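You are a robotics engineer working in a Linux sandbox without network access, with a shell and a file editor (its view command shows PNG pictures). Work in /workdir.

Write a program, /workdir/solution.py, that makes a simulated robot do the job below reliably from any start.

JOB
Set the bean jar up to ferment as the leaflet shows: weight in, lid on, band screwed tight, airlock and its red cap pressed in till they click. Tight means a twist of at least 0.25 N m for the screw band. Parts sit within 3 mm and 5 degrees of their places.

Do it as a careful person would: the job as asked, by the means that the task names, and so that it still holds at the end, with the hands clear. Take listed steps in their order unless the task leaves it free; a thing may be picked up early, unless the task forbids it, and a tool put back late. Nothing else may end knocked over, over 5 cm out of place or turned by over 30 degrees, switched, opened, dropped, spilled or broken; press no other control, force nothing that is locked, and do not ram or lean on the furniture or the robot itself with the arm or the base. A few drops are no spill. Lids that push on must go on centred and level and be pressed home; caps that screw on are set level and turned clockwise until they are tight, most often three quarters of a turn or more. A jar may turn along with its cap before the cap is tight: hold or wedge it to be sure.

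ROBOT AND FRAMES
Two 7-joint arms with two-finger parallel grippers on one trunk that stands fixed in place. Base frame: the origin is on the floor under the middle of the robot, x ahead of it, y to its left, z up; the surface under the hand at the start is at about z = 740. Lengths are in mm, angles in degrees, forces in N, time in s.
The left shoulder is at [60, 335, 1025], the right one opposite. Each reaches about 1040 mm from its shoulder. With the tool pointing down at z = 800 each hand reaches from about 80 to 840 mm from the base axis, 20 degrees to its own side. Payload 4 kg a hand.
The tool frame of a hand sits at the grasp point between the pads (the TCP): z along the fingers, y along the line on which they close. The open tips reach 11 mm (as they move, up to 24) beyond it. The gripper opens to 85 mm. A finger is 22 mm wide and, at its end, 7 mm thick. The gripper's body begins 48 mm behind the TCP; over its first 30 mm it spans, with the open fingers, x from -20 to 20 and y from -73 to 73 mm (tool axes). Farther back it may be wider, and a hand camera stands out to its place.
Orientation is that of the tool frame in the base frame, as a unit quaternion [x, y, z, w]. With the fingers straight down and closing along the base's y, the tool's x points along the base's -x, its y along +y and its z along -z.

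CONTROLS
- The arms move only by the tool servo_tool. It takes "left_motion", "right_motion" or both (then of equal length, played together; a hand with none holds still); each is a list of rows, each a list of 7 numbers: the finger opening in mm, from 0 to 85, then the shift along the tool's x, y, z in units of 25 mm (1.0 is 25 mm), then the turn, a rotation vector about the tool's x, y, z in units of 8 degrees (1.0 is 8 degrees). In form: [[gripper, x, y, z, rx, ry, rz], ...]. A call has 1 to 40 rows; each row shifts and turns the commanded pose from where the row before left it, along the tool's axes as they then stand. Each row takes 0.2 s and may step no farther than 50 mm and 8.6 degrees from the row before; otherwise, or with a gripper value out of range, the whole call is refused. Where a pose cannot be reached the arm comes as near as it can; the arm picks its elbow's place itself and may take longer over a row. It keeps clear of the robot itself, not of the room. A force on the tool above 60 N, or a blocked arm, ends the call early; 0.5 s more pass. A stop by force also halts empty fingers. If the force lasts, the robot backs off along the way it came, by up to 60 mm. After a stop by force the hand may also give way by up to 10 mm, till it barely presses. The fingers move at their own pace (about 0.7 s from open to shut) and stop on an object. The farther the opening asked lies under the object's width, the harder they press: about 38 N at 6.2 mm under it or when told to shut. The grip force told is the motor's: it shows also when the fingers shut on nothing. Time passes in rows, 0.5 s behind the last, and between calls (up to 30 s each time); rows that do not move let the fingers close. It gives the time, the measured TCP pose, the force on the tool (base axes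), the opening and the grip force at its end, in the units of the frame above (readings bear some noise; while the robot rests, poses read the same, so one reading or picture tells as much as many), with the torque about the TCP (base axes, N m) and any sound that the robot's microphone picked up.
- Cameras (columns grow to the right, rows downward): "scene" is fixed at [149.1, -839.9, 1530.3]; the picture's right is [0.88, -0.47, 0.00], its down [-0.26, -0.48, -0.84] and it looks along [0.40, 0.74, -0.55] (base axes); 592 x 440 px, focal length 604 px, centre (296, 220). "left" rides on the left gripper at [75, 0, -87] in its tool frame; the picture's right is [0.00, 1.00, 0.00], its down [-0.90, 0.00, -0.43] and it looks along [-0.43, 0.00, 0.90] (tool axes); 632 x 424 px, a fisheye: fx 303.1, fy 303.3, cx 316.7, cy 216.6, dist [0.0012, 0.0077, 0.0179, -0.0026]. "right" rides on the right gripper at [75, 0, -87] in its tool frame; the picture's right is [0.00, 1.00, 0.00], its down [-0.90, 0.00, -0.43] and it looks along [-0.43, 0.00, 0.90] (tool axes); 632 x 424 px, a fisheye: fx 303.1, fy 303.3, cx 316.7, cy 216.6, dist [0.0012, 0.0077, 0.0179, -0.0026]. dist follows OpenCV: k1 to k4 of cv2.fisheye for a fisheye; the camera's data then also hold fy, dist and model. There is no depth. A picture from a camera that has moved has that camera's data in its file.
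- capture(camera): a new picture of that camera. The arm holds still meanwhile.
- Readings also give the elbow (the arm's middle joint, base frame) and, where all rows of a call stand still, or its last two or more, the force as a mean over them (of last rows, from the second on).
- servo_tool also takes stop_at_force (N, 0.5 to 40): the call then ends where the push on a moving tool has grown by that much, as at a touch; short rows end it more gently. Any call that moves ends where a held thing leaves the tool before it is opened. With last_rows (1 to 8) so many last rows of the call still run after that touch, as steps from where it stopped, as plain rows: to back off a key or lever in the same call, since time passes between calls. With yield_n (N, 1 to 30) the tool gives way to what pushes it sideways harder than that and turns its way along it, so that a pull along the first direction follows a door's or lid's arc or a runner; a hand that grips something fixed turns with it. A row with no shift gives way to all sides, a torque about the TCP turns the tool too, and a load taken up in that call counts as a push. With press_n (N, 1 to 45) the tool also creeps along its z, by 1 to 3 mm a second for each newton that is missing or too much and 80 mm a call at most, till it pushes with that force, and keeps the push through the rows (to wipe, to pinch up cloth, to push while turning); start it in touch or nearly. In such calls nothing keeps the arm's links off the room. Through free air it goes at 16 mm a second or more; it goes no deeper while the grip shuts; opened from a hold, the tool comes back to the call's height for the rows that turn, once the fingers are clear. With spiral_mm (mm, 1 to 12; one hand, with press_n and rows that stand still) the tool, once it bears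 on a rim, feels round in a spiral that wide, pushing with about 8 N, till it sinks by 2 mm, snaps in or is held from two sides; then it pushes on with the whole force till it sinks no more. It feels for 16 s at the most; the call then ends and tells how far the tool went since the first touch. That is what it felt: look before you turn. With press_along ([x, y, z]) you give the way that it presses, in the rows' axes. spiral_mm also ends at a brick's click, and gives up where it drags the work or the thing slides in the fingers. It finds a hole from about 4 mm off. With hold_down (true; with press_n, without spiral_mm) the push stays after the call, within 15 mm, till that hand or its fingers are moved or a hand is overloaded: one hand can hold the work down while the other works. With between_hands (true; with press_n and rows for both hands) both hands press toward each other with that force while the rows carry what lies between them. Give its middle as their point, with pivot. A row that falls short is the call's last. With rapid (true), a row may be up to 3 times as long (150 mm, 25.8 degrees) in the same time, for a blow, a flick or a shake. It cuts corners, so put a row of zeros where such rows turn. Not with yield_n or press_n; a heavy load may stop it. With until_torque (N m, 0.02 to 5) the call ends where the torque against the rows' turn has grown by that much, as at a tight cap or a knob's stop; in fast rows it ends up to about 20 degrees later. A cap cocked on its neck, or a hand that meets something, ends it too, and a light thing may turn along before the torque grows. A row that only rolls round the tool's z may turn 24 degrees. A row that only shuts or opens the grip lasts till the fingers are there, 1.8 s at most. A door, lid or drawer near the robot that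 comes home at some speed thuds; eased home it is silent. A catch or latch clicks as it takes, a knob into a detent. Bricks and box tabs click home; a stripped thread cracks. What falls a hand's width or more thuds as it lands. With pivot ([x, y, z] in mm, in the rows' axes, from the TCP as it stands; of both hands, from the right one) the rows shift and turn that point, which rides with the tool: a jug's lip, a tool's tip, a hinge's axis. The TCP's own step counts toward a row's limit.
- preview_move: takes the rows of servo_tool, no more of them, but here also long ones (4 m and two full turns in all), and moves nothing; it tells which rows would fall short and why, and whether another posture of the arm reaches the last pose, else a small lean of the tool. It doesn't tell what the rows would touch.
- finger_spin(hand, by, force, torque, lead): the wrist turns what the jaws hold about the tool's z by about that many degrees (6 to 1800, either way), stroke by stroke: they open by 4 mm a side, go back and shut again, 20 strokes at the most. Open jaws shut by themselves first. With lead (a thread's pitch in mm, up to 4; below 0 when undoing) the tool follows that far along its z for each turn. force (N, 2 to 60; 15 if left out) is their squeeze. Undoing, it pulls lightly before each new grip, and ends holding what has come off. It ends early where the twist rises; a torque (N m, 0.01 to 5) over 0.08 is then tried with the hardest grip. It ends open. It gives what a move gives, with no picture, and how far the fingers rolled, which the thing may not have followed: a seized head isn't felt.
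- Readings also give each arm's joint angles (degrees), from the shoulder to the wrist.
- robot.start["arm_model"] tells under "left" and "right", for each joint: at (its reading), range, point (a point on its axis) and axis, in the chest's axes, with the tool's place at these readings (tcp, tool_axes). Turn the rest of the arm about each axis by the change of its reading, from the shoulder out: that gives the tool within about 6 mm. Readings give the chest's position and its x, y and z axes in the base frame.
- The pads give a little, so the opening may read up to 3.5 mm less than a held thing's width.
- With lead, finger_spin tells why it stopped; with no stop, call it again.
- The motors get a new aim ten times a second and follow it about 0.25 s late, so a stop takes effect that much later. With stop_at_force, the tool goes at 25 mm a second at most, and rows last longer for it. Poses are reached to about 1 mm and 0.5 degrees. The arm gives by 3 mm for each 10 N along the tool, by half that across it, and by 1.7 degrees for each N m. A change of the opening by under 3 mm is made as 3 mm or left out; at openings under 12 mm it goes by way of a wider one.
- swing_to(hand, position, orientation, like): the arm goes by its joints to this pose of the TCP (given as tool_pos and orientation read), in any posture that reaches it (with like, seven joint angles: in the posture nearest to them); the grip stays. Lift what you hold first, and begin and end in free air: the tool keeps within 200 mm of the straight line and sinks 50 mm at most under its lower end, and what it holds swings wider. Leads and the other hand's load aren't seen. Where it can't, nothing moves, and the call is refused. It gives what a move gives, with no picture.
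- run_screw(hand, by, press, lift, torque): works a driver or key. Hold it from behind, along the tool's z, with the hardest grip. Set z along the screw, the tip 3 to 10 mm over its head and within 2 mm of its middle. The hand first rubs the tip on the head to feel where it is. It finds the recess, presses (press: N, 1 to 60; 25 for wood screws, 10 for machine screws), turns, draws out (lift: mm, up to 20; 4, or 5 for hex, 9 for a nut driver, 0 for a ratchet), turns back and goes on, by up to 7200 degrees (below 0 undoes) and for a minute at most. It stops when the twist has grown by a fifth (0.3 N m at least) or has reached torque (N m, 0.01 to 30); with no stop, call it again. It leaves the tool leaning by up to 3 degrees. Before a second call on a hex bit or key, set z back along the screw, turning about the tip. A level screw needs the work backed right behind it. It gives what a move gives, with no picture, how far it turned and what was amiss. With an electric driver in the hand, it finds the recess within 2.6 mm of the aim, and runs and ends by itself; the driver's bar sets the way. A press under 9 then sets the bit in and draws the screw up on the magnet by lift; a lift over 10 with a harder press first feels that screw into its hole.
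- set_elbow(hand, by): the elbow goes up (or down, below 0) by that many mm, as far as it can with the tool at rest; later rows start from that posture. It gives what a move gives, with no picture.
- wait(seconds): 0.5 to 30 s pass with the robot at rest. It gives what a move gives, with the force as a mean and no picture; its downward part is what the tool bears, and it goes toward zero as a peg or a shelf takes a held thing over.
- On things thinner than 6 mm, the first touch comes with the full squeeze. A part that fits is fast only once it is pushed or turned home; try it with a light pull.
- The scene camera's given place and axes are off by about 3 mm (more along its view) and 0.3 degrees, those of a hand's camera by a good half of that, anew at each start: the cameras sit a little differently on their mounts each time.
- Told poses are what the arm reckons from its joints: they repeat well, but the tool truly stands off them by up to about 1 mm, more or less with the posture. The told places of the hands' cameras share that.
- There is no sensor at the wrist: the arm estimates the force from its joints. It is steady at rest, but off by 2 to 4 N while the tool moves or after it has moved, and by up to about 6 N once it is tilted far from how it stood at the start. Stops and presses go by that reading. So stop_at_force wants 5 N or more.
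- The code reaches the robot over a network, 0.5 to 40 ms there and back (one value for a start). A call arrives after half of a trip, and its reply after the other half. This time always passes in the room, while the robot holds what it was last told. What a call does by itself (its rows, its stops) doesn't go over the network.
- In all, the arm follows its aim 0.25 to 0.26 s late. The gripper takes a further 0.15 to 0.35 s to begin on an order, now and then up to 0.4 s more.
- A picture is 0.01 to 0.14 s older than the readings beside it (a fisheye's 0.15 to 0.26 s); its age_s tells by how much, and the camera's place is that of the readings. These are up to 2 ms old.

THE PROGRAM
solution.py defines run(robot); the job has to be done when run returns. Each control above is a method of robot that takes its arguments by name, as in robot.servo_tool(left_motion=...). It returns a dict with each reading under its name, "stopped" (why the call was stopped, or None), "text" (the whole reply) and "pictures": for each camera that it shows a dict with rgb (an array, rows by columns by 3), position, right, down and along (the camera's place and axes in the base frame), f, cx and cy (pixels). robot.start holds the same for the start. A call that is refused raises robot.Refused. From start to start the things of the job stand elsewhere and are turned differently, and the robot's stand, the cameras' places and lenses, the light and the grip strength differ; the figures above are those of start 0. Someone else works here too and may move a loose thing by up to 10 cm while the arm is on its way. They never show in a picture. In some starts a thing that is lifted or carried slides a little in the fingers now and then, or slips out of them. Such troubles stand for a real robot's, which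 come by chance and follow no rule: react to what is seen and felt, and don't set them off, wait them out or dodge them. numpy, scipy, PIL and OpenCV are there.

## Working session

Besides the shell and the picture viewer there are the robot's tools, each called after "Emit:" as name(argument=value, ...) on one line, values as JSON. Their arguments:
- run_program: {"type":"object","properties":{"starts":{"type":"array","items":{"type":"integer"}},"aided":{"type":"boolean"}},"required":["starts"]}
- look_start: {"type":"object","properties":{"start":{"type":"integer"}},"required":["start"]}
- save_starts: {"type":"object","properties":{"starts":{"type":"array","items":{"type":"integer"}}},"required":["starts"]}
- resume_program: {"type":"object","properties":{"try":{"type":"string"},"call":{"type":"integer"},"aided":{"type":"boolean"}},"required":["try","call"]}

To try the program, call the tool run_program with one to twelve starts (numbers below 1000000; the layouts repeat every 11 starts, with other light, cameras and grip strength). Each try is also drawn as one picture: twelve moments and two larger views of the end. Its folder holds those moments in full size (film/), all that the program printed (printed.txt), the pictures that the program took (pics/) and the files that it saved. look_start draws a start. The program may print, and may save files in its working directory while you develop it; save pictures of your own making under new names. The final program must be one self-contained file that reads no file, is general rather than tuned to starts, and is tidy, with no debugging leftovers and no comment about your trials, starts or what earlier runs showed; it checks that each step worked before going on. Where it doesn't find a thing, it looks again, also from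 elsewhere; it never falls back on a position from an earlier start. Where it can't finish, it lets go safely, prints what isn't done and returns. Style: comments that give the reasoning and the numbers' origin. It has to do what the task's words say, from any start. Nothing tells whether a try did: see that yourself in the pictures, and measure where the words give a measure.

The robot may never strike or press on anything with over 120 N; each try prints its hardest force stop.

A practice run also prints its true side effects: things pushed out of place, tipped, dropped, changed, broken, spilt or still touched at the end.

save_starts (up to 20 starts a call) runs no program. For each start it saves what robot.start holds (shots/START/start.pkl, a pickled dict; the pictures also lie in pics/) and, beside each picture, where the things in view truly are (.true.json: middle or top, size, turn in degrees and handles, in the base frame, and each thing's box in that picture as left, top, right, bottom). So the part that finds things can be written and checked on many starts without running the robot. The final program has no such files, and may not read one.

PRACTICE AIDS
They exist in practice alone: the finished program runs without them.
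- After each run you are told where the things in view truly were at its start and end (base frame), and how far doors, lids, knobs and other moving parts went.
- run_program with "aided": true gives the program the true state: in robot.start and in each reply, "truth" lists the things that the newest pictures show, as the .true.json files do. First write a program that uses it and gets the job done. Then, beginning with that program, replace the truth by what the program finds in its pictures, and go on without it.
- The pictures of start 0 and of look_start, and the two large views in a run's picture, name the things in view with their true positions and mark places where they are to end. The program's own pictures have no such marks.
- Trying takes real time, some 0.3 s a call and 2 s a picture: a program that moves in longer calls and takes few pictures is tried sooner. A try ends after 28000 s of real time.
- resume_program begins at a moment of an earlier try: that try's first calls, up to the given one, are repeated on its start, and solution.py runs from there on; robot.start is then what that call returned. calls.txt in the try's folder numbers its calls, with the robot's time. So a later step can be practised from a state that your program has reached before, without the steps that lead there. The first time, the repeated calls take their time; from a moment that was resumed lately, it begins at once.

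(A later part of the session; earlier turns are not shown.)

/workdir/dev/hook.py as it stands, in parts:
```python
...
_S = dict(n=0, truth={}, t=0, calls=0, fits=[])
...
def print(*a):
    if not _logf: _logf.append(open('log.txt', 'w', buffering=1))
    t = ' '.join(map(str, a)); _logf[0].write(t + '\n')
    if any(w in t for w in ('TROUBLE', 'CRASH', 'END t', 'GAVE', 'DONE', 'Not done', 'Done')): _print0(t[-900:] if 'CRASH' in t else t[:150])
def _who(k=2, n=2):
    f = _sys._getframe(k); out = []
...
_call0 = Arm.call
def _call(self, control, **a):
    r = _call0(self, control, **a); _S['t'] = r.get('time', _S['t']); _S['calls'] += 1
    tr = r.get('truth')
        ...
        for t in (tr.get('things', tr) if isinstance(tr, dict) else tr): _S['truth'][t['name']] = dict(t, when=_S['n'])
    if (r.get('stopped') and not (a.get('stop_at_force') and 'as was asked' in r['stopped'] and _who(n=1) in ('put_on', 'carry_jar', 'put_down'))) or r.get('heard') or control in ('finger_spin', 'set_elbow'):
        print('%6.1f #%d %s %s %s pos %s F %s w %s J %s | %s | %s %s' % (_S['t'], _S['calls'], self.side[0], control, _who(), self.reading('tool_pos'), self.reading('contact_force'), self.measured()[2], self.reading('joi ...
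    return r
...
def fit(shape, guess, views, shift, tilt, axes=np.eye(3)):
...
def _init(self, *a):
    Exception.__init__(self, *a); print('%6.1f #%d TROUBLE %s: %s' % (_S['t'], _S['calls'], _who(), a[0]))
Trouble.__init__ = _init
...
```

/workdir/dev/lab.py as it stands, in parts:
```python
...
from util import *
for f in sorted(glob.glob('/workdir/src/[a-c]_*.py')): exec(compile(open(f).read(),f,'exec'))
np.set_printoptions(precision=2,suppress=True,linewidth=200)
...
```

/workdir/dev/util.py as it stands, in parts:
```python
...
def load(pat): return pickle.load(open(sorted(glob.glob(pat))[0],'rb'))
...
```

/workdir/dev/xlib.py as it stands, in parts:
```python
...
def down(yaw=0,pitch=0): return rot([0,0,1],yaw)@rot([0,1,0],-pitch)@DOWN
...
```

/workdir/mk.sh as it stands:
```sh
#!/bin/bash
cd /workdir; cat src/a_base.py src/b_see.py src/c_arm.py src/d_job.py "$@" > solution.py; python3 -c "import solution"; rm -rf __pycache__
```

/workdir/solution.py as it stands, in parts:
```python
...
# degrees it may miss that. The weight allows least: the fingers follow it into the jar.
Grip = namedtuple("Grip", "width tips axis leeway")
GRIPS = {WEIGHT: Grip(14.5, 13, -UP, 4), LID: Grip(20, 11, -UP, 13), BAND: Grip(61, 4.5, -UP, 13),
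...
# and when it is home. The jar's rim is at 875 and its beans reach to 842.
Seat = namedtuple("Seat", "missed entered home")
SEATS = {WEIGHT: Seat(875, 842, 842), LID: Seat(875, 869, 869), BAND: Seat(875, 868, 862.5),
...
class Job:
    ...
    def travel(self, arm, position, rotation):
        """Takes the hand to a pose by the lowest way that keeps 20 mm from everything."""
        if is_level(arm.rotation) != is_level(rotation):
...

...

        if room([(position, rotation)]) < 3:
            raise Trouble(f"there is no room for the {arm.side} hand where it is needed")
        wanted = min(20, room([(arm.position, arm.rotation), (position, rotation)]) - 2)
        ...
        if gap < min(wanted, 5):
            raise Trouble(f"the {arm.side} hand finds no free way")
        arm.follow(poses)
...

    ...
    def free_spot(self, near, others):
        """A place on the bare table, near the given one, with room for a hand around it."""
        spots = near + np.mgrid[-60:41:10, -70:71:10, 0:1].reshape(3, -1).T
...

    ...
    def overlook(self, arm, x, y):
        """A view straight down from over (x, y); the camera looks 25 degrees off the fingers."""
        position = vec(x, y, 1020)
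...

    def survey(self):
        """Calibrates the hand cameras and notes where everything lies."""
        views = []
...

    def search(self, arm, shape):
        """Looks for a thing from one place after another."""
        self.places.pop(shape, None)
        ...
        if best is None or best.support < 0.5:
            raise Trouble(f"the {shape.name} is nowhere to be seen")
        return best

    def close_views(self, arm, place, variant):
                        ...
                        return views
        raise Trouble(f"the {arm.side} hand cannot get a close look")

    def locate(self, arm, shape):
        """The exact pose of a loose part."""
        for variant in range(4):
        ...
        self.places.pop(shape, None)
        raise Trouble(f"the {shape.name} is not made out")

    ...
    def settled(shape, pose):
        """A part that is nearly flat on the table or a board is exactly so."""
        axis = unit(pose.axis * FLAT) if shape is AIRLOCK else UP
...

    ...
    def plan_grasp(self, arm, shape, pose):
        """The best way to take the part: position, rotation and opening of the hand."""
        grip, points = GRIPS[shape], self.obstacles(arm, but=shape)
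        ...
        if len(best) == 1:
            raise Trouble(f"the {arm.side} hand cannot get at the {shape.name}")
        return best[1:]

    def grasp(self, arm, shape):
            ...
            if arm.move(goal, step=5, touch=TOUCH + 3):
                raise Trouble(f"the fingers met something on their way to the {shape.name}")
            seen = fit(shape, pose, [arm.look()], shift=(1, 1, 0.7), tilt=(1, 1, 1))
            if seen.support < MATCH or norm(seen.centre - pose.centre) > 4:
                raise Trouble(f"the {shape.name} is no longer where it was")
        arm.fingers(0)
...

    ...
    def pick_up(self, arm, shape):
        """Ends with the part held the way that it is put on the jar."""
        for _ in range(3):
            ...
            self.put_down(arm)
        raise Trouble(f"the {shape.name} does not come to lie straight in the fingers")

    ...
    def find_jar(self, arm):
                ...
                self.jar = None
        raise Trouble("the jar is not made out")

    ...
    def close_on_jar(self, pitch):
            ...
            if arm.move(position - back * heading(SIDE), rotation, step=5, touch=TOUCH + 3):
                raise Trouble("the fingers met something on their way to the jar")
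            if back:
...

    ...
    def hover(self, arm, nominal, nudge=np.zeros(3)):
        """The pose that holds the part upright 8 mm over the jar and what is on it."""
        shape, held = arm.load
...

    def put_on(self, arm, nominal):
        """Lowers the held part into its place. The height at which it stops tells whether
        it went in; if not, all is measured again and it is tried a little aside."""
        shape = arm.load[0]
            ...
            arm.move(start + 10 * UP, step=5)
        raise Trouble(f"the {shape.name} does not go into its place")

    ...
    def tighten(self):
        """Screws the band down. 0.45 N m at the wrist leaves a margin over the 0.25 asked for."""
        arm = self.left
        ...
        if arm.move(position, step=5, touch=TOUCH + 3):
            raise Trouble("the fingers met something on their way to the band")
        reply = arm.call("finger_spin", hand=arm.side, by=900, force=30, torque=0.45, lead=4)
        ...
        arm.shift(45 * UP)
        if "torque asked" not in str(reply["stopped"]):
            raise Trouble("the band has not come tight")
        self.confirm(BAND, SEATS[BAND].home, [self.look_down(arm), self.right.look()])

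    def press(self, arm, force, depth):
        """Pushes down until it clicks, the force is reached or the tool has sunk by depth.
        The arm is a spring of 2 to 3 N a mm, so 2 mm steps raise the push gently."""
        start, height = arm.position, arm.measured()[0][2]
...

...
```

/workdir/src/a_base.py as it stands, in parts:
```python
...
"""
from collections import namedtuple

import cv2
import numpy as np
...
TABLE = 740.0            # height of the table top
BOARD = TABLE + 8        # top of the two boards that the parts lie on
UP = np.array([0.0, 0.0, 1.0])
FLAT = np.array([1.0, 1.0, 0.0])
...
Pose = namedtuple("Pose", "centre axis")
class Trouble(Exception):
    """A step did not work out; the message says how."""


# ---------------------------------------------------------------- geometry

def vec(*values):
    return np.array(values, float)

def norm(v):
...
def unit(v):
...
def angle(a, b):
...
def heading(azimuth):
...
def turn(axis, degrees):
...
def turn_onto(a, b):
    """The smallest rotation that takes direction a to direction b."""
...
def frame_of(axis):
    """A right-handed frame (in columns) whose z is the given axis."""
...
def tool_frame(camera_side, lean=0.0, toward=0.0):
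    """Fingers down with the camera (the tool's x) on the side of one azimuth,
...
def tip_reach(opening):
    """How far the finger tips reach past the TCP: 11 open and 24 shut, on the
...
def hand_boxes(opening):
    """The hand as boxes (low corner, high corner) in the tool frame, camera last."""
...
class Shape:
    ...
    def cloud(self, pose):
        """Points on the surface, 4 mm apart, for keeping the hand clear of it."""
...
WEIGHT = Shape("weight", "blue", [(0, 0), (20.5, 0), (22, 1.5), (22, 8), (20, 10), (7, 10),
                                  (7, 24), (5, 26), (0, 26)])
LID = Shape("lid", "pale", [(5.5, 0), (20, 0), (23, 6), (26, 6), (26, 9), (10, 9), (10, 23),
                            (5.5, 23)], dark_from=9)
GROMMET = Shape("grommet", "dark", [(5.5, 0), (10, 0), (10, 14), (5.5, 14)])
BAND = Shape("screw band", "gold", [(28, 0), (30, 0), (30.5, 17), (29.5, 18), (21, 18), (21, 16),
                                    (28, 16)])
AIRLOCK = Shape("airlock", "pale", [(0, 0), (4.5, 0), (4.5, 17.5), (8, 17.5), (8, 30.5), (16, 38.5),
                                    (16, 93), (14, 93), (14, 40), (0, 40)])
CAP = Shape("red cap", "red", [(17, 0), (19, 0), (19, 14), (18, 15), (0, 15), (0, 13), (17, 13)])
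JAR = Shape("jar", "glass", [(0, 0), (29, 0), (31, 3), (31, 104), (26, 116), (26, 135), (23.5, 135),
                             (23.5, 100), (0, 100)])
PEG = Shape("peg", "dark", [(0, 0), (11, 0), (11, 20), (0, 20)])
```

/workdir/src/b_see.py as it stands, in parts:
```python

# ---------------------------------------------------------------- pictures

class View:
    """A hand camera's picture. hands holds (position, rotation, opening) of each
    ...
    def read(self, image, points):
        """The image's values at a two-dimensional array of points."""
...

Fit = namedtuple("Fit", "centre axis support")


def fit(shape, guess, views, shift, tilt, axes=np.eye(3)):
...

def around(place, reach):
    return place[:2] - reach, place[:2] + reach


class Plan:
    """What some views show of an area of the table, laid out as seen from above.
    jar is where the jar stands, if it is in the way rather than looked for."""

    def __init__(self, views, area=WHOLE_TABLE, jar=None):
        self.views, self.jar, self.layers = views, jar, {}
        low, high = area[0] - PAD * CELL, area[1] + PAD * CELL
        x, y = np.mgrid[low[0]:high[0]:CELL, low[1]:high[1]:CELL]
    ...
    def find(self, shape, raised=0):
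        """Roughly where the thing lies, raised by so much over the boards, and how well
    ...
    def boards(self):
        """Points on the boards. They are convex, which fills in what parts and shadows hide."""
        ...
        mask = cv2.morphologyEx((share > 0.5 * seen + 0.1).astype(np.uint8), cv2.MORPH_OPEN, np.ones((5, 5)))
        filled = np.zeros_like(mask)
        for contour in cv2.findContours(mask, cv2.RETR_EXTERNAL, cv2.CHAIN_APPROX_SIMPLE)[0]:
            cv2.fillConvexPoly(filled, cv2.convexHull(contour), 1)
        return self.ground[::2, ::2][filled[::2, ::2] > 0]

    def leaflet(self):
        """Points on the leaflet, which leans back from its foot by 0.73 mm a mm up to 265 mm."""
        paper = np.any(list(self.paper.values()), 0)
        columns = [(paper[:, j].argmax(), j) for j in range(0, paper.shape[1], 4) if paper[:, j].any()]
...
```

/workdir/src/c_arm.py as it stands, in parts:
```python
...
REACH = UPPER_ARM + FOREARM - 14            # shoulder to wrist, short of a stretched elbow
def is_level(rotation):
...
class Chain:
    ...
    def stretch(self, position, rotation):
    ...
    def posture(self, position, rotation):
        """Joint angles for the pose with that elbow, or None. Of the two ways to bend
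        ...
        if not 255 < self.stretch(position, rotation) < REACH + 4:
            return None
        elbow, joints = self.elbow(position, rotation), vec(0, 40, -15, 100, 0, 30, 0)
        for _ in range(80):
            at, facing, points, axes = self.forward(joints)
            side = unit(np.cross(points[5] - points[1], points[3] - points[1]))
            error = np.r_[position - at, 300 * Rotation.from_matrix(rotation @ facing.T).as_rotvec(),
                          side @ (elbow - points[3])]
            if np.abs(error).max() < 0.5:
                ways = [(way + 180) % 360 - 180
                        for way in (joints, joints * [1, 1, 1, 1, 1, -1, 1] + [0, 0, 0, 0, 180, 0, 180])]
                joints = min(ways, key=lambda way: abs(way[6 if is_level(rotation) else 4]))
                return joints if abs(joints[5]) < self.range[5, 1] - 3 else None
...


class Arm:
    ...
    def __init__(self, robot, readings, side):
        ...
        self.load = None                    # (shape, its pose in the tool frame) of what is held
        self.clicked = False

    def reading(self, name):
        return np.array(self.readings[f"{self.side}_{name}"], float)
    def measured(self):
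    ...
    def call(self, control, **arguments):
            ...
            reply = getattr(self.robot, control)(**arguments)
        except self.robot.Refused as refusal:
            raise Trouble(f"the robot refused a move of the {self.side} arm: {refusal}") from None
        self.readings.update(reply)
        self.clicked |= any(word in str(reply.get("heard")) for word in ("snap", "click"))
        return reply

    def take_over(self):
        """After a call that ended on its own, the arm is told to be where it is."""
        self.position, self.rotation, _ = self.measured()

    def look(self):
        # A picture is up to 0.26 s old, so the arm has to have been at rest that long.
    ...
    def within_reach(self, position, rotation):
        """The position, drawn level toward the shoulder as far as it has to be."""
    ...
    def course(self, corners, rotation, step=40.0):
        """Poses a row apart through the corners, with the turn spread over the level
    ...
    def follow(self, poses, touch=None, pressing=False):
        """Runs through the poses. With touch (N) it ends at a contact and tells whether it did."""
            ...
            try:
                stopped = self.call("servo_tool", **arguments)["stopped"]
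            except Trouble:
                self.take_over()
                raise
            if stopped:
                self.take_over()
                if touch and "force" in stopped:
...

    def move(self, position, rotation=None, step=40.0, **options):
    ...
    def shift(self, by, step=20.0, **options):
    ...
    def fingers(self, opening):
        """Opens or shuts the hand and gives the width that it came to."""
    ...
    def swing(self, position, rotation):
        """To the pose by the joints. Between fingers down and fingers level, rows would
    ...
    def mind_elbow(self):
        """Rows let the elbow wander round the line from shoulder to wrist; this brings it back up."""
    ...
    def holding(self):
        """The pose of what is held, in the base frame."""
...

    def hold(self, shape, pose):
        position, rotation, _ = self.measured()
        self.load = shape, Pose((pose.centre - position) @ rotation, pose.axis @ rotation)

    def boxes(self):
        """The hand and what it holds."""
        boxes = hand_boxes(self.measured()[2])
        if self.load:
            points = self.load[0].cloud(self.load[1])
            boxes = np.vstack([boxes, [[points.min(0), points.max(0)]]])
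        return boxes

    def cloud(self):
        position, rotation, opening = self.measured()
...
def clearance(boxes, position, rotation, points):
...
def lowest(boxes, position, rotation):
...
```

View /workdir/view/a.png

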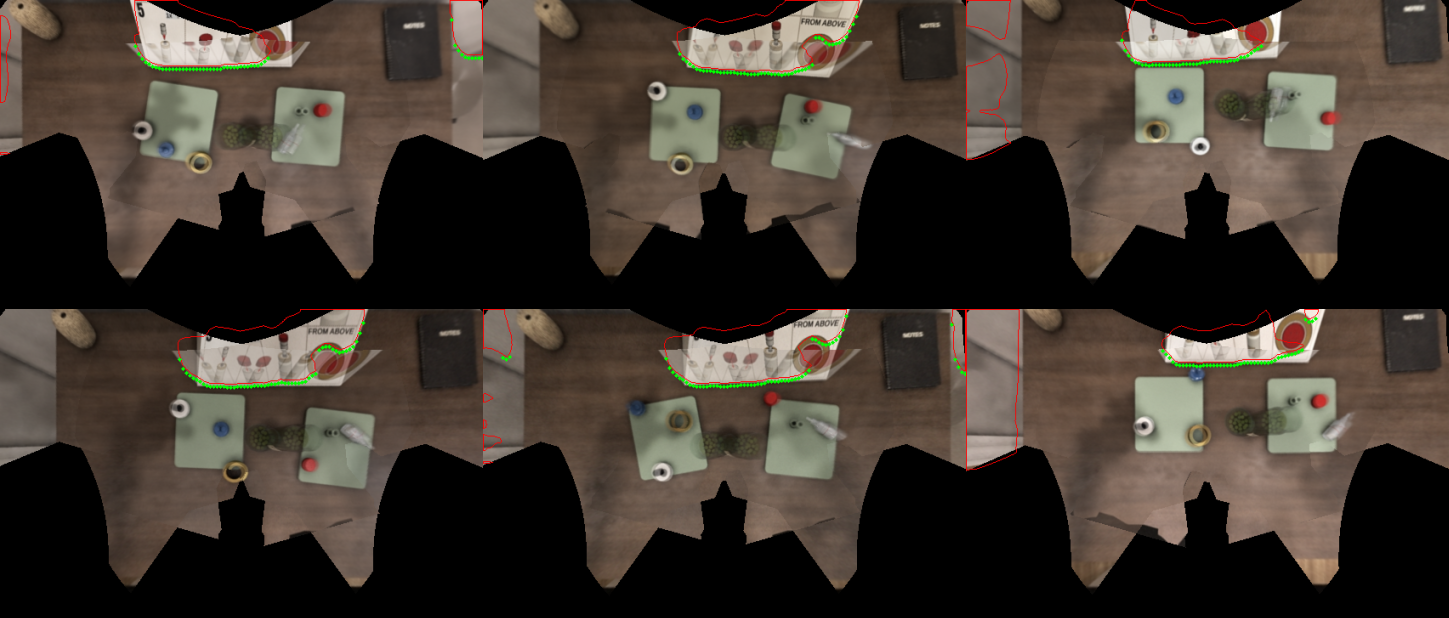

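```bash
cd /workdir && cp -r src src_v1 && python3 - <<'E'
import re
def sub(f, old, new, n=1):
    s=open(f).read(); assert s.count(old)>=1, (f, old); assert n!=1 or s.count(old)==1, (f,old,s.count(old)); open(f,'w').write(s.replace(old,new))
a,b,c='src/a_base.py','src/b_see.py','src/c_arm.py'
sub(a,'''    """A step did not work out; the message says how."""
''','''    """A step did not work out; the message says how."""


class Unreachable(Trouble):
    """A thing cannot be seen or got at."""
''')
sub(b,'''def around(place, reach):
    return place[:2] - reach, place[:2] + reach
''','''def around(place, reach):
    return place[:2] - reach, place[:2] + reach


def convex(mask):
    """The mask with each of its patches filled out to its convex hull."""
    filled = np.zeros(mask.shape, np.uint8)
    for contour in cv2.findContours(mask.astype(np.uint8), cv2.RETR_EXTERNAL, cv2.CHAIN_APPROX_SIMPLE)[0]:
        cv2.fillConvexPoly(filled, cv2.convexHull(contour), 1)
    return filled > 0
''')
sub(b,'''        filled = np.zeros_like(mask)
        for contour in cv2.findContours(mask, cv2.RETR_EXTERNAL, cv2.CHAIN_APPROX_SIMPLE)[0]:
            cv2.fillConvexPoly(filled, cv2.convexHull(contour), 1)
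        return self.ground[::2, ::2][filled[::2, ::2] > 0]
''','''        return self.ground[::2, ::2][convex(mask)[::2, ::2]]
''')
sub(b,"paper = np.any(list(self.paper.values()), 0)","paper = convex(np.any(list(self.paper.values()), 0))")
sub(c,'''        return None


class Arm:''','''        return None

    def at_ease(self, position, rotation):
        """Whether the pose leaves the elbow and the last joint room to move either way."""
        if not 300 < self.stretch(position, rotation) < REACH:
            return False
        joints = self.posture(position, rotation)
        return joints is not None and abs(joints[6]) < self.range[6, 1] - 15


class Arm:''')
sub(c,'''        self.clicked = False

''','''        self.lost = None                    # (shape, where it was) of what last slipped out
        self.clicked = False

''')
sub(c,'''        except self.robot.Refused as refusal:
            raise Trouble(f"the robot refused a move of the {self.side} arm: {refusal}") from None
        self.readings.update(reply)
        self.clicked |= any(word in str(reply.get("heard")) for word in ("snap", "click"))
        return reply
''','''        except self.robot.Refused as refusal:
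            self.take_over()
            raise Trouble(f"the robot refused a move of the {self.side} arm: {refusal}") from None
        self.readings.update(reply)
        self.clicked |= any(word in str(reply.get("heard")) for word in ("snap", "click"))
        if self.load and ("left the tool" in str(reply["stopped"]) or self.measured()[2] < 3):
            self.lost, self.load = (self.load[0], self.holding().centre), None
            self.take_over()
            raise Trouble(f"the {self.lost[0].name} slipped out of the fingers")
        return reply
''')
sub(c,'''            try:
                stopped = self.call("servo_tool", **arguments)["stopped"]
            except Trouble:
                self.take_over()
                raise
''','''            stopped = self.call("servo_tool", **arguments)["stopped"]
''')
sub(c,'''    def hold(self, shape, pose):
        position, rotation, _ = self.measured()
        self.load = shape, Pose((pose.centre - position) @ rotation, pose.axis @ rotation)
''','''    def hold(self, shape, pose):
        """Notes what is held. The pads centre it between them and square it to their faces."""
        position, rotation, _ = self.measured()
        between = vec(1, 0, 1)
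        self.load = shape, Pose((pose.centre - position) @ rotation * between, unit(pose.axis @ rotation * between))

    def holds(self, shape):
        return self.load is not None and self.load[0] is shape

    def spans(self, width):
        """Whether the shut fingers have that width between them. It may read 3.5 mm less."""
        return -4 < self.measured()[2] - width < 3
''')
E
cat > src/d_job.py <<'E'


# ---------------------------------------------------------------- the job

# How a part is held: its width between the pads, the height on it that the finger
# tips come down to, where its axis should point in the tool frame, and by how many
# degrees it may miss that. The weight allows least: the fingers follow it into the jar.
Grip = namedtuple("Grip", "width tips axis leeway")
GRIPS = {WEIGHT: Grip(14.5, 13, -UP, 4), LID: Grip(20, 11, -UP, 13), BAND: Grip(61, 4.5, -UP, 13),
         AIRLOCK: Grip(32, 42, vec(1, 0, 0), 13), CAP: Grip(38, 3.5, -UP, 13)}

# The height of a part's foot: on what it would land if it missed, once it has entered,
# and when it is home. The jar's rim is at 875 and its beans reach to 842.
Seat = namedtuple("Seat", "missed entered home")
SEATS = {WEIGHT: Seat(875, 842, 842), LID: Seat(875, 869, 869), BAND: Seat(875, 868, 862.5),
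         AIRLOCK: Seat(892, 883, 874), CAP: Seat(967, 958, 956)}

# The right hand takes the jar from this azimuth, which lies mid-range for its wrist;
# the left hand comes from above with its camera turned away from the right one's.
SIDE = 70
LEVEL = tool_frame(SIDE, 90, SIDE)
OVER_JAR = tool_frame(SIDE - 90)
WORK_SPOT = vec(480, -40, TABLE)        # both hands reach over it with their fingers down
# The right hand's way from fingers down to fingers level, by the joints: it leads through
# a straight wrist, which by the arm's model keeps the tool within 40 mm of these poses.
WRIST_FLIP = [(vec(520, -350, 950), tool_frame(0, 20, 0)), (vec(600, -350, 980), tool_frame(15, 50, 15)),
              (vec(470, -300, 950), LEVEL)]
FOUND = 0.75             # a match in a plan above this is the thing itself
MATCH = 0.45             # so is a fit with this share of its outline
TOUCH = 7                # N; the force reading wanders by 4 N in a move
ATTEMPTS = 8             # for each step


def standing(shape, place, foot):
    return Pose(vec(*place[:2], foot + shape.height / 2), UP)


def foot_of(shape, pose):
    return pose.centre - pose.axis * shape.height / 2


class Job:
    def __init__(self, robot):
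        readings = dict(robot.start)
        self.left, self.right = self.arms = [Arm(robot, readings, side) for side in ("left", "right")]
        self.left.other, self.right.other = self.right, self.left
        self.first_views = {arm: View(robot.start["pictures"][arm.side], [arm.measured(), arm.other.measured()], None, None)
                            for arm in self.arms}
        self.places = {}                    # where each loose thing was last seen
        self.mounted = []                   # the parts that are on the jar, or are taken to be
        self.boards = self.leaflet = np.zeros((0, 3))
        self.jar = self.jar_home = None     # the middle of the jar, now and where it was picked up
        self.jar_in_doubt = False

    # ------------------------------------------------------------ getting about

    def obstacles(self, arm, but=None):
        things = [(shape, pose) for shape, pose in self.places.items() if shape is not but]
        if self.jar is not None and not arm.holds(JAR):
            things += [(JAR, Pose(self.jar, UP))]
            things += [(shape, standing(shape, self.jar, SEATS[shape].entered)) for shape in self.mounted]
        return np.vstack([self.leaflet, arm.other.cloud(), *(shape.cloud(pose) for shape, pose in things)])

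    def travel(self, arm, position, rotation):
        """Takes the hand to a pose by the lowest way that keeps 20 mm from everything."""
        if is_level(arm.rotation) != is_level(rotation):
            first, *others = WRIST_FLIP[::1 if is_level(rotation) else -1]
            self.travel(arm, *first)
            for pose in others:
                arm.swing(*pose)
        boxes, points = arm.boxes(), self.obstacles(arm)

        def room(poses):
            return min(min(clearance(boxes, *pose, points), lowest(boxes, *pose) - BOARD) for pose in poses)

        if room([(position, rotation)]) < 3:
            raise Unreachable(f"there is no room for the {arm.side} hand where it is needed")
        wanted = min(20, room([(arm.position, arm.rotation), (position, rotation)]) - 2)
        routes = []
        for height in (0, 860, 920, 980, 1040, 1100):
            corners = [vec(*end[:2], height) for end in (arm.position, position) if end[2] < height - 5]
            poses = [(arm.within_reach(*pose), pose[1]) for pose in arm.course(corners + [position], rotation)]
            routes.append((min(room(poses), wanted), poses))
            if routes[-1][0] == wanted:
                break
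        gap, poses = max(routes, key=lambda route: route[0])
        if gap < min(wanted, 5):
            raise Unreachable(f"the {arm.side} hand finds no free way")
        arm.follow(poses)
        arm.mind_elbow()

    def park(self, arm):
        self.travel(arm, vec(440, 280 * arm.outward, 1020), tool_frame(0))

    def free_spot(self, near, others):
        """A place on the bare table, near the given one, with room for a hand around it."""
        spots = near + np.mgrid[-60:41:10, -70:71:10, 0:1].reshape(3, -1).T
        room = np.zeros(len(spots))
        for points, wanted in (([pose.centre for pose in self.places.values()] + others, 170), (self.boards, 60)):
            if len(points):
                room = np.minimum(room, np.linalg.norm((spots[:, None] - points)[..., :2], axis=2).min(1) - wanted)
        return spots[np.argmax(room - 0.3 * np.linalg.norm(spots - near, axis=1))]

    # ------------------------------------------------------------ finding things

    def overlook(self, arm, x, y):
        """A view straight down from over (x, y); the camera looks 25 degrees off the fingers."""
        position = vec(x, y, 1020)
        bearing = arm.bearing(position)
        rotation = tool_frame(bearing, 25, bearing)
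        self.travel(arm, arm.within_reach(position, rotation), rotation)
        return arm.look()

    def survey(self):
        """Calibrates the hand cameras and notes where everything lies."""
        views = []
        for arm, first in self.first_views.items():
            arm.cast = first.cast
            second = self.overlook(arm, 640, 170 * arm.outward)
            mounts = [mount for mount in map(measure_mount, (first, second)) if mount is not None]
            arm.mount = np.mean(mounts, 0) if mounts else None
            views.append(View(second.picture, second.hands, arm.mount, arm.cast))
        plan = Plan(views)
        self.boards, self.leaflet = plan.boards(), plan.leaflet()
        for shape in GRIPS:
            found = plan.find(shape)
            if found.support > FOUND:
                self.places[shape] = found
        jar = self.match(plan, JAR)
        self.jar = jar.centre if jar.support > 0.3 else None

    def match(self, plan, shape):
        """The thing's rough place in a plan. What shows of the jar from above is the widest part on it."""
        for part in (BAND, LID, WEIGHT):
            if shape is JAR and part in self.mounted:
                found = plan.find(part, SEATS[part].home - BOARD)
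                return Fit(*standing(JAR, found.centre, TABLE), found.support)
        return plan.find(shape)

    def search(self, arm, shape):
        """Looks for a thing from one place after another."""
        best = Fit(None, None, 0.0)
        for x, y in ((600, 170), (460, 170), (460, 400), (660, 400), (720, 150), (600, 0), (460, 0)):
            try:
                view = self.overlook(arm, x, y * arm.outward)
            except Unreachable:
                continue
            found = self.match(Plan([view], jar=None if shape is JAR else self.jar), shape)
            best = max(best, found, key=lambda match: match.support)
            if best.support > 0.9:
                break
        if best.support < 0.5:
            raise Unreachable(f"the {shape.name} is nowhere to be seen")
        return best

    def close_views(self, arm, place, variant):
        """Two views of a place from 190 mm off and 110 mm apart, which gives its depth
        to about 1 mm. Each variant looks from another side."""
        boxes, points, bearing = arm.boxes(), self.obstacles(arm), arm.bearing(place)
        for distance in (80, 130, 190):
            for roll in np.roll([0, 40, -40, 80, -80], -variant):
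                for lean in (0, 12, 24, 36):
                    rotation = tool_frame(bearing + roll, lean, bearing)
                    ends = [place + rotation @ [0, aside, -distance] for aside in (-55, 55)]
                    if all(arm.chain.at_ease(end, rotation) and lowest(boxes, end, rotation) > BOARD + 30
                           and clearance(boxes, end, rotation, points) > 20 for end in ends):
                        views = []
                        for end in sorted(ends, key=lambda end: norm(end - arm.position)):
                            self.travel(arm, end, rotation)
                            views.append(arm.look())
                        return views
        raise Unreachable(f"the {arm.side} hand cannot get a close look")

    def locate(self, arm, shape):
        """The exact pose of a loose part."""
        for variant in range(4):
            if shape not in self.places:
                self.places[shape] = self.search(arm, shape)
            guess = self.places[shape]
            views = self.close_views(arm, guess.centre, variant)
            if guess.centre[2] < BOARD + 60:
                # Anything may have been moved by 100 mm since it was last seen.
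                plan = Plan(views, around(guess.centre, 130), self.jar)
                for other, last in list(self.places.items()):
                    found = plan.find(other)
                    if found.support > FOUND and norm((found.centre - last.centre) * FLAT) < 130:
                        self.places[other] = found
                    elif other is shape:
                        del self.places[shape]
                peg = plan.find(PEG)
                if peg.support > 0.6 and arm is self.right:
                    self.places[PEG] = peg
                if shape not in self.places or norm((self.places[shape].centre - guess.centre) * FLAT) > 35:
                    continue
                guess = self.places[shape]
            found = fit(shape, guess, views, shift=(5, 5, 3), tilt=(10, 10, 10))
            if found.support > MATCH:
                self.places[shape] = self.settled(shape, found)
                return self.places[shape]
        self.places.pop(shape, None)
        raise Unreachable(f"the {shape.name} is not made out")

    @staticmethod
    def settled(shape, pose):
        """A part that is nearly flat on the table or a board is exactly so."""
        axis = unit(pose.axis * FLAT) if shape is AIRLOCK else UP
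        rise = shape.radius if shape is AIRLOCK else shape.height / 2
        for ground in (TABLE, BOARD):
            if angle(pose.axis, axis) < 4 and abs(pose.centre[2] - rise - ground) < 3:
                return Pose(vec(*pose.centre[:2], ground + rise), axis)
        return Pose(pose.centre, pose.axis)

    # ------------------------------------------------------------ picking up

    def plan_grasp(self, arm, shape, pose):
        """The best way to take the part: position, rotation and opening of the hand."""
        grip, points = GRIPS[shape], self.obstacles(arm, but=shape)
        bearing, frame = arm.bearing(pose.centre), frame_of(pose.axis)
        wanted = 90 if shape is AIRLOCK else 0
        options = []
        # The pads close across the axis; roll turns them round it, pitch tips the hand over it.
        for roll in range(0, 360, 10):
            y = frame @ heading(roll)
            for pitch in range(-180, 180, 6):
                z = turn(y, pitch) @ -pose.axis
                rotation = np.column_stack([np.cross(y, z), y, z])
                lean, askew = angle(z, -UP), angle(pose.axis @ rotation, grip.axis)
                if lean < 50 and abs(abs(pitch) - wanted) < 61:
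                    # A part that is held askew has to be set down and taken again.
                    cost = (askew + 40 * (askew > grip.leeway) + 0.3 * lean + 20 * abs(y[2])
                            + 0.04 * angle(rotation[:, 0] * FLAT, heading(bearing)))
                    options.append((cost, pitch, rotation))
        best = (np.inf,)
        shut = hand_boxes(grip.width)
        for cost, pitch, rotation in sorted(options, key=lambda option: option[0]):
            if cost >= best[0]:
                break
            cos, sin = np.abs(heading(pitch)[:2])
            # The point on the axis that the pads' last 12 mm (airlock: 20 mm) are centred on.
            depth = 10 if shape is AIRLOCK else 6
            anchor = foot_of(shape, pose) + pose.axis * (grip.tips + depth * cos + 11 * sin)
            for higher in (0, 2):
                position = anchor - rotation[:, 2] * (tip_reach(grip.width) - depth + higher)
                if not arm.chain.at_ease(position, rotation):
                    break
                if min(lowest(shut, position, rotation) - TABLE, clearance(shut, position, rotation, self.boards)) < 2:
                    continue
                for play in (18, 9):
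                    boxes = hand_boxes(grip.width + play)
                    gap = min(clearance(boxes, position - back * rotation[:, 2], rotation, points) for back in (0, 25, 55))
                    total = cost + 5 * higher + (18 - play) + 3 * max(12 - gap, 0)
                    if gap > 1 and total < best[0]:
                        best = total, position, rotation, grip.width + play
                break
        if len(best) == 1:
            raise Unreachable(f"the {arm.side} hand cannot get at the {shape.name}")
        return best[1:]

    def grasp(self, arm, shape):
        pose = self.locate(arm, shape)
        position, rotation, opening = self.plan_grasp(arm, shape, pose)
        arm.fingers(opening)
        self.travel(arm, position - 55 * rotation[:, 2], rotation)
        # Two last looks, since the part may be moved while the hand is on its way.
        for goal in (arm.position, position):
            if arm.move(goal, step=5, touch=TOUCH + 3):
                raise Trouble(f"the fingers met something on their way to the {shape.name}")
            seen = fit(shape, pose, [arm.look()], shift=(1, 1, 0.7), tilt=(1, 1, 1))
            if seen.support < MATCH or norm(seen.centre - pose.centre) > 4:
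                raise Trouble(f"the {shape.name} is no longer where it was")
        arm.fingers(0)
        if not arm.spans(GRIPS[shape].width):
            raise Trouble(f"the fingers have no hold on the {shape.name}")
        arm.hold(shape, seen)
        del self.places[shape]
        arm.move(arm.within_reach(arm.position + 55 * UP, rotation), step=15)

    def lies_straight(self, arm, view):
        """Measures how the part sits in the fingers, where it can slide and swivel only
        along the pads, and tells whether it can be put on the jar like that."""
        shape = arm.load[0]
        grip = GRIPS[shape]
        for slack in (2, 6):
            found = fit(shape, arm.holding(), [view], shift=(slack, 0.3, slack), tilt=(2 * slack, 0.5, 2 * slack),
                        axes=arm.rotation)
            if found.support > MATCH:
                arm.hold(shape, found)
                return arm.spans(grip.width) and angle(arm.load[1].axis, grip.axis) < grip.leeway + 3
        return False

    def pick_up(self, arm, shape):
        """Ends with the part held the way that it is put on the jar."""
        for _ in range(3):
            if arm.load is None:
                self.grasp(arm, shape)
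            if self.lies_straight(arm, arm.look()):
                return
            self.put_down(arm)
        raise Trouble(f"the {shape.name} does not come to lie straight in the fingers")

    def put_down(self, arm):
        """Lays the held part on the bare table, where the hand can take it squarely."""
        shape, held = arm.load
        boxes, points = arm.boxes(), self.obstacles(arm)
        spot = self.free_spot(vec(480, 260 * arm.outward, TABLE), [self.jar])
        for roll in sorted(range(-180, 180, 30), key=abs):
            rotation = tool_frame(arm.bearing(spot) + roll)
            axis = rotation @ held.axis
            rotation = turn_onto(axis, axis * FLAT if shape is AIRLOCK else UP) @ rotation
            position = spot - shape.cloud(Pose(rotation @ held.centre, rotation @ held.axis))[:, 2].min() * UP
            position = position - rotation @ held.centre * FLAT
            if all(arm.chain.at_ease(at, rotation) and clearance(boxes, at, rotation, points) > 20
                   for at in (position, position + 50 * UP)):
                break
        else:
            raise Trouble(f"there is no room to lay the {shape.name} down")
        self.travel(arm, position + 50 * UP, rotation)
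        arm.move(position - 4 * UP, step=3, touch=TOUCH)
        self.places[shape] = arm.holding()
        arm.fingers(GRIPS[shape].width + 18)
        arm.shift(-50 * rotation[:, 2])

    # ------------------------------------------------------------ the jar

    def sight_jar(self, views, place):
        """Measures where the jar stands, near that place, and tells whether it is there.
        The glass is faint, so what is already on the jar serves as its mark."""
        shape, foot = ((BAND, SEATS[BAND].home) if AIRLOCK in self.mounted else
                       (GROMMET, SEATS[AIRLOCK].missed - GROMMET.height) if LID in self.mounted else (JAR, TABLE))
        found = fit(shape, standing(shape, place, foot), views, shift=(2.5, 2.5, 0.5), tilt=(0.2, 0.2, 0.2))
        if found.support > 0.4:
            self.jar = standing(JAR, found.centre, TABLE).centre
        self.jar_in_doubt = found.support <= 0.4 and not self.right.holds(JAR)
        return not self.jar_in_doubt

    def top_views(self, arm, variant):
        top = SEATS[CAP if AIRLOCK in self.mounted else LID].missed
        return self.close_views(arm, vec(*self.jar[:2], top), variant)

    def find_jar(self, arm, variant=0):
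        """Finds the jar from above and gives two close views of its top."""
        for variant in range(variant, variant + 4):
            if self.jar is None:
                self.jar = self.search(arm, JAR).centre
            before, views = self.jar, self.top_views(arm, variant)
            if self.sight_jar(views, before) and norm(self.jar - before) < 4:
                return views
            rough = self.match(Plan(views, around(before, 130)), JAR)
            self.jar = rough.centre if rough.support > 0.5 else self.search(arm, JAR).centre
        raise Trouble("the jar is not made out")

    def take_jar(self, pitch):
        """The right hand takes the jar by its side. At a pitch of 72 degrees it passes over
        the parts on the boards; at 90 it leaves the most room over the jar's mouth."""
        arm, rotation = self.right, tool_frame(SIDE, pitch, SIDE)

        def grip(back):
            return vec(*self.jar[:2], 832) - (back + (5 if pitch < 90 else 9)) * heading(SIDE)

        arm.fingers(85)
        self.travel(arm, grip(90), rotation)
        for back in (50, 0):
            if not self.sight_jar([arm.look()], self.jar):
                raise Trouble("the jar is no longer where it was")
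            if arm.move(grip(back), step=5, touch=TOUCH + 3):
                raise Trouble("the fingers met something on their way to the jar")
        arm.fingers(0)
        if not arm.spans(2 * JAR.radius):
            raise Trouble("the fingers have no hold on the jar")
        arm.hold(JAR, Pose(self.jar, UP))
        self.jar = arm.holding().centre

    def release_jar(self):
        """Sets the jar down if it is lifted, and draws the open hand back from it."""
        arm = self.right
        lifted = foot_of(JAR, arm.holding())[2] - TABLE
        if lifted > 3:
            arm.shift(-(lifted + 2) * UP, step=2, touch=TOUCH)
            self.jar = standing(JAR, arm.holding().centre, TABLE).centre
        arm.fingers(85)
        arm.shift(-75 * heading(SIDE))

    def move_jar(self, place):
        """Carries the jar to the place, just over the boards or over the parts that are in its way."""
        arm = self.right
        self.take_jar(72)
        if self.jar_home is None:
            self.jar_home = self.jar
        way = np.linspace(self.jar, place, 30)[:, None, :2]
        gap = np.linalg.norm(way - self.obstacles(arm)[:, :2], axis=2).min() - JAR.radius
        arm.shift((14 if gap > 10 else 50) * UP, step=5)
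        arm.shift((place - self.jar) * FLAT, step=15)
        self.release_jar()

    def hold_jar(self):
        """Ends with the right hand round the jar, at a spot where the left hand works over it."""
        self.park(self.left)
        self.find_jar(self.right)
        spot = self.free_spot(WORK_SPOT, [])
        if norm((spot - self.jar) * FLAT) > 25:
            self.move_jar(spot)
        self.take_jar(90)

    def leave_jar(self):
        self.park(self.left)
        if self.right.holds(JAR):
            self.release_jar()
        self.park(self.right)

    def return_jar(self):
        self.find_jar(self.right)
        if self.jar_home is not None and norm(self.jar - self.jar_home) > 25:
            self.move_jar(self.jar_home)
            self.find_jar(self.right)

    # ------------------------------------------------------------ putting on

    def hover(self, arm, nudge=np.zeros(3)):
        """The pose that holds the part upright 8 mm over the jar and what is on it."""
        shape, held = arm.load
        nominal = {AIRLOCK: LEVEL, CAP: tool_frame(0)}.get(shape, OVER_JAR)
        rotation = turn_onto(nominal @ held.axis, UP) @ nominal
        top = SEATS[AIRLOCK if shape is BAND else shape].missed
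        return standing(shape, self.jar + nudge, top + 8).centre - rotation @ held.centre, rotation

    def put_on(self, arm):
        """Lowers the held part into its place. The height at which it stops tells whether
        it went in; if not, all is measured again and it is tried a little aside."""
        shape = arm.load[0]
        seat = SEATS[shape]
        toward, across = heading(SIDE), heading(SIDE + 90)
        for nudge in (0 * UP, 0 * UP, 1.8 * toward, -1.8 * toward, 1.8 * across, -1.8 * across):
            # Drawn back by 60 mm, the camera is over the jar and the part is out of its way.
            position, rotation = self.hover(arm)
            self.travel(arm, position + 15 * UP - 60 * rotation[:, 0] * FLAT, rotation)
            view = arm.look()
            if not self.lies_straight(arm, view):
                self.put_down(arm)
                raise Trouble(f"the {shape.name} has shifted in the fingers")
            if not self.sight_jar([view], self.jar):
                raise Trouble("the jar is no longer where it was")
            position, rotation = self.hover(arm, nudge)
            arm.follow(arm.course([position + 6 * UP, position], rotation, step=12))
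            # The arm stops up to 1 mm from where it is told; that much is made up.
            arm.shift((self.jar + nudge - foot_of(shape, arm.holding())) * FLAT)
            start = arm.position
            arm.shift((seat.entered - 4 - foot_of(shape, arm.holding())[2]) * UP, step=2, touch=TOUCH)
            if foot_of(shape, arm.holding())[2] < seat.entered + min(0.45 * (seat.missed - seat.entered), 5):
                return
            arm.move(start + 10 * UP, step=5)
        raise Trouble(f"the {shape.name} does not go into its place")

    def press(self, arm, force, depth):
        """Pushes down until it clicks, the force is reached or the tool has sunk by depth.
        The arm is a spring of 2 to 3 N a mm, so 2 mm steps raise the push gently."""
        start, height = arm.position, arm.measured()[0][2]
        rest = arm.reading("contact_force")[2]
        while (not arm.clicked and arm.reading("contact_force")[2] - rest < force
               and height - arm.measured()[0][2] < depth and start[2] - arm.position[2] < depth + 35):
            arm.shift(-2 * UP, pressing=True)
        sunk = height - arm.measured()[0][2]
        arm.move(start - (sunk - 1.5) * UP, step=4, pressing=True)

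    def let_go(self, arm):
        """Leaves the part on the jar. A push fit is first pressed as hard as the grip bears."""
        shape = arm.load[0]
        if shape in (AIRLOCK, CAP):
            self.press(arm, *((22, 12) if shape is AIRLOCK else (15, 4)))
        self.mounted.append(shape)
        # Inside the jar's mouth the fingers have only 5 mm to open by.
        arm.fingers(GRIPS[shape].width + (5 if shape is WEIGHT else 16))
        self.back_off(arm)

    def check_seat(self, arm, shape, feet, tilt=5):
        """Checks by sight that the part stands on the jar's axis with its foot between these
        heights. One that does not counts as loose again, where it was seen, if it was."""
        for variant in range(2):
            views = self.top_views(arm, variant) if arm is self.left else self.find_jar(arm, variant)
            wanted = standing(shape, self.jar, np.mean(feet))
            found = fit(shape, wanted, views, shift=(2, 2, 2 + np.ptp(feet) / 2), tilt=(3, 3, 3))
            off = foot_of(shape, found) - foot_of(shape, wanted)
            if (found.support > 0.35 and norm(off * FLAT) < 3 and abs(off[2]) < 3 + np.ptp(feet) / 2
                    and angle(found.axis, UP) < tilt):
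                return
        self.mounted.remove(shape)
        if shape is not AIRLOCK:
            guess = Plan(views, around(self.jar, 40)).find(shape, SEATS[shape].missed - BOARD)
            found = max(found, fit(shape, guess, views, shift=(5, 5, 8), tilt=(15, 15, 15)), key=lambda match: match.support)
        if found.support > MATCH:
            self.places[shape] = found
        raise Trouble(f"the {shape.name} does not sit on the jar as it should")

    def stack(self, shape):
        """Puts the part on the jar, from wherever it is by now."""
        arm = self.right if shape in (AIRLOCK, CAP) else self.left
        if shape not in self.mounted:
            try:
                self.pick_up(arm, shape)
            except Unreachable:
                # It may lie under the other hand.
                self.leave_jar()
                raise
            arm.clicked = False
            self.put_on(arm)
            self.let_go(arm)
        self.check_seat(arm, shape, (SEATS[shape].home, SEATS[shape].entered), 10 if arm is self.right else 5)

    def tighten(self):
        """Screws the band down. 0.45 N m at the wrist leaves a margin over the 0.25 asked for."""
        arm = self.left
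        if BAND not in self.mounted:
            self.stack(BAND)
        if not self.right.holds(JAR):
            self.hold_jar()
        position = vec(*self.jar[:2], SEATS[BAND].entered + 6 + tip_reach(GRIPS[BAND].width))
        self.travel(arm, position + 40 * UP, OVER_JAR)
        arm.fingers(76)
        if arm.move(position, step=5, touch=TOUCH + 3):
            raise Trouble("the fingers met something on their way to the band")
        reply = arm.call("finger_spin", hand=arm.side, by=900, force=30, torque=0.45, lead=4)
        arm.take_over()
        arm.fingers(85)
        self.back_off(arm)
        if "torque asked" not in str(reply["stopped"]):
            raise Trouble("the band has not come tight")
        self.check_seat(arm, BAND, [SEATS[BAND].home])

    def click_in(self, shape):
        """Puts a push fit on the jar. If it has not clicked by then, the finger tips press
        on its top, with up to 50 N, which is more than any such fit needs."""
        arm = self.right
        self.stack(shape)
        if not arm.clicked:
            # The tips stand on the airlock's rim, or near the middle of the cap.
            opening = 22 if shape is AIRLOCK else 14
            position = vec(*self.jar[:2], SEATS[shape].entered + shape.height + tip_reach(opening))
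            self.travel(arm, position + 25 * UP, tool_frame(0))
            arm.fingers(opening)
            if not arm.move(position - 14 * UP, step=2, touch=TOUCH) and not arm.clicked:
                raise Trouble(f"the finger tips missed the {shape.name}")
            self.press(arm, 42, 14)
            self.back_off(arm)
            self.check_seat(arm, shape, [SEATS[shape].home])

    # ------------------------------------------------------------ when something goes wrong

    def back_off(self, arm):
        """Draws the hand out of wherever it is, and opens it fully if it is empty."""
        if not arm.load and arm.opening == 0:
            arm.fingers(arm.measured()[2] + 16)
        if is_level(arm.rotation):
            arm.shift(30 * UP if arm.load else -70 * arm.rotation[:, 2] * FLAT)
        else:
            arm.move(arm.within_reach(arm.position + 60 * UP, arm.rotation), step=10)
        if not arm.load:
            arm.fingers(85)

    def recover(self):
        """After a step has failed: gets the hands clear and takes stock."""
        for arm in self.arms:
            arm.take_over()
            if arm.lost:
                (shape, place), arm.lost = arm.lost, None
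                if shape is JAR:
                    self.jar, self.jar_in_doubt = standing(JAR, place, TABLE).centre, True
                elif norm((place - self.jar) * FLAT) < 40:
                    self.mounted.append(shape)
                else:
                    self.places[shape] = standing(shape, place, BOARD)
            if arm.holds(JAR):
                if angle(arm.rotation[:, 2], LEVEL[:, 2]) > 9:
                    self.release_jar()
            elif clearance(arm.boxes(), arm.position, arm.rotation, self.obstacles(arm)) < 20 or arm.position[2] < 800:
                self.back_off(arm)
            elif not arm.load:
                arm.fingers(85)
        if self.jar_in_doubt:
            self.free_hands()
            self.park(self.left)
            self.find_jar(self.right)

    def free_hands(self):
        for arm in self.arms:
            if arm.load and not arm.holds(JAR):
                self.put_down(arm)

    def manage(self, step, attempts=ATTEMPTS):
        """Tries a step until it works, and tells whether it did."""
        for attempt in range(attempts):
            try:
                if attempt:
                    self.recover()
                step()
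                return True
            except Trouble as trouble:
                print(f"Trouble: {trouble}.")
        return False


def run(robot):
    job = Job(robot)
    steps = [("look over the table", job.survey),
             ("take hold of the jar", job.hold_jar),
             ("put the weight in", lambda: job.stack(WEIGHT)),
             ("put the lid on", lambda: job.stack(LID)),
             ("set the band on", lambda: job.stack(BAND)),
             ("screw the band tight", job.tighten),
             ("let go of the jar", job.leave_jar),
             ("press the airlock in", lambda: job.click_in(AIRLOCK)),
             ("press the red cap on", lambda: job.click_in(CAP))]
    undone = []
    for name, step in steps:
        if undone or not job.manage(step):
            undone.append(name)
    # Done or not, nothing stays in the hands and the jar goes back to where it stood.
    ending = [("get the hands clear", job.recover), ("lay the held part down", job.free_hands),
              ("let go of the jar", job.leave_jar)] if undone else []
    ending += [("put the jar back", job.return_jar), ("draw the hands back", job.leave_jar)]
    undone += [name for name, step in ending if not job.manage(step, 4)]
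    print("Not done: " + ", ".join(undone) + "." if undone else "Done: the jar is set up to ferment.")
E
python3 - <<'E'
s=open('/workdir/dev/hook.py').read()
s=s.replace("""    r = _call0(self, control, **a); _S['t']""","""    try: r = _call0(self, control, **a)
    except Trouble:
        _S['calls'] += 1; r = self.readings; _S['t'] = r['time']
        print('%6.1f #%d FAILED CALL %s %s %s pos %s w %s | %s | %s' % (_S['t'], _S['calls'], self.side[0], control, _who(n=3), self.reading('tool_pos'), self.measured()[2], (r.get('stopped') or '')[:60], r.get('heard'))); raise
    _S['t']""")
s=s.replace("('put_on', 'carry_jar', 'put_down')","('put_on', 'release_jar', 'put_down', 'click_in')")
s=s.replace("    t = ' '.join(map(str, a)); _logf","    t = ' '.join(map(str, a))\n    if t.startswith('Trouble:'): return\n    _logf")
s=s.replace("print('%6.1f #%d TROUBLE %s: %s' % (_S['t'], _S['calls'], _who(), a[0]))","print('%6.1f #%d TROUBLE %s: %s' % (_S['t'], _S['calls'], _who(), a[0]))")
open('/workdir/dev/hook.py','w').write(s)
E
./mk.sh dev/hook.py && python3 -c "
import pickle; s=pickle.load(open('/workdir/shots/0/start.pkl','rb')); print(s['arm_model']['left']['range'])"
```

```text
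[[-175.0, 175.0], [-126.0, 126.0], [-175.0, 175.0], [2.0, 145.0], [-175.0, 175.0], [-117.0, 117.0], [-175.0, 175.0]]
```

```bash
cd /workdir && cat > dev/ed.py <<'E'
def sub(f, old, new):
    f='/workdir/src/'+{'a':'a_base.py','b':'b_see.py','c':'c_arm.py','d':'d_job.py'}[f]
    s=open(f).read(); assert s.count(old)==1, (f,old,s.count(old)); open(f,'w').write(s.replace(old,new))
def between(f, start, end, new):
    f='/workdir/src/'+{'a':'a_base.py','b':'b_see.py','c':'c_arm.py','d':'d_job.py'}[f]
    s=open(f).read(); assert s.count(start)==1,(start,s.count(start)); i=s.index(start); j=s.index(end,i+1); open(f,'w').write(s[:i]+new+s[j:])
E
cd dev && python3 - <<'E'
from ed import *
sub('d','''            for pose in others:
                arm.swing(*pose)
''','''            try:
                for pose in others:
                    arm.swing(*pose)
            except Trouble:
                # Rows cannot go on from a straight wrist, so it swings back to fingers down.
                for pose in WRIST_FLIP[1::-1]:
                    arm.swing(*pose)
                raise
''')
between('d','    def find_jar(','    def take_jar(','''    def find_jar(self, arm, variant=0):
        """Finds the jar from above and gives two close views of its top."""
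        lost = self.jar is None
        for variant in range(variant, variant + 4):
            if lost:
                self.jar = self.search(arm, JAR).centre
            before, views = self.jar, self.top_views(arm, variant)
            rough = self.match(Plan(views, around(before, 130)), JAR).centre
            lost = not (self.sight_jar(views, rough) or self.sight_jar(views, before))
            if not lost and norm(self.jar - before) < 30:
                return views
        raise Trouble("the jar is not made out")

''')
between('d','    def return_jar(','    # ----','''    def return_jar(self):
        if self.jar_home is not None:
            self.find_jar(self.right)
            if norm(self.jar - self.jar_home) > 25:
                self.move_jar(self.jar_home)
                self.find_jar(self.right)

''')
between('d','    def check_seat(','    def tighten(','''    def check_seat(self, arm, shape, fastened):
        """Checks by sight that the part stands on the jar's axis, home if it is fastened. One
        that is neither seated nor fastened counts as loose again, where it was seen, if it was."""
        seat = SEATS[shape]
        play = 0 if fastened else (seat.entered - seat.home) / 2
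        # A push fit may lean in its seat until it is pressed.
        lean = 10 if arm is self.right and not fastened else 5
        for variant in range(2):
            views = self.top_views(arm, variant) if arm is self.left else self.find_jar(arm, variant)
            wanted = standing(shape, self.jar, seat.home + play)
            found = fit(shape, wanted, views, shift=(2, 2, 2 + play), tilt=(3, 3, 3))
            off = foot_of(shape, found) - foot_of(shape, wanted)
            if found.support > 0.35 and norm(off * FLAT) < 3 and abs(off[2]) < 3 + play and angle(found.axis, UP) < lean:
                return
        if not fastened:
            self.mounted.remove(shape)
            if shape is not AIRLOCK:
                guess = Plan(views, around(self.jar, 40)).find(shape, seat.missed - BOARD)
                found = max(found, fit(shape, guess, views, shift=(5, 5, 8), tilt=(15, 15, 15)), key=support_of)
            if found.support > MATCH:
                self.places[shape] = found
        raise Trouble(f"the {shape.name} does not sit on the jar as it should")

    def stack(self, shape):
        """Puts the part on the jar, from wherever it is by now."""
        arm = self.right if shape in (AIRLOCK, CAP) else self.left
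        if shape not in self.mounted:
            try:
                self.pick_up(arm, shape)
            except Unreachable:
                # It may lie under the other hand.
                self.leave_jar()
                raise
            arm.clicked = False
            self.put_on(arm)
            self.let_go(arm)
        self.check_seat(arm, shape, fastened=arm.clicked)

''')
sub('d','''        if BAND not in self.mounted:
            self.stack(BAND)
''','')
sub('d','self.check_seat(arm, BAND, [SEATS[BAND].home])','self.check_seat(arm, BAND, fastened=True)')
sub('d','self.check_seat(arm, shape, [SEATS[shape].home])','self.check_seat(arm, shape, fastened=True)')
sub('d','key=lambda match: match.support)','key=support_of)')
sub('b','''Fit = namedtuple("Fit", "centre axis support")
''','''Fit = namedtuple("Fit", "centre axis support")
support_of = attrgetter("support")
''')
sub('a','from collections import namedtuple\n','from collections import namedtuple\nfrom operator import attrgetter\n')
E
cd .. && ./mk.sh dev/hook.py
```

```text
(no output)
```

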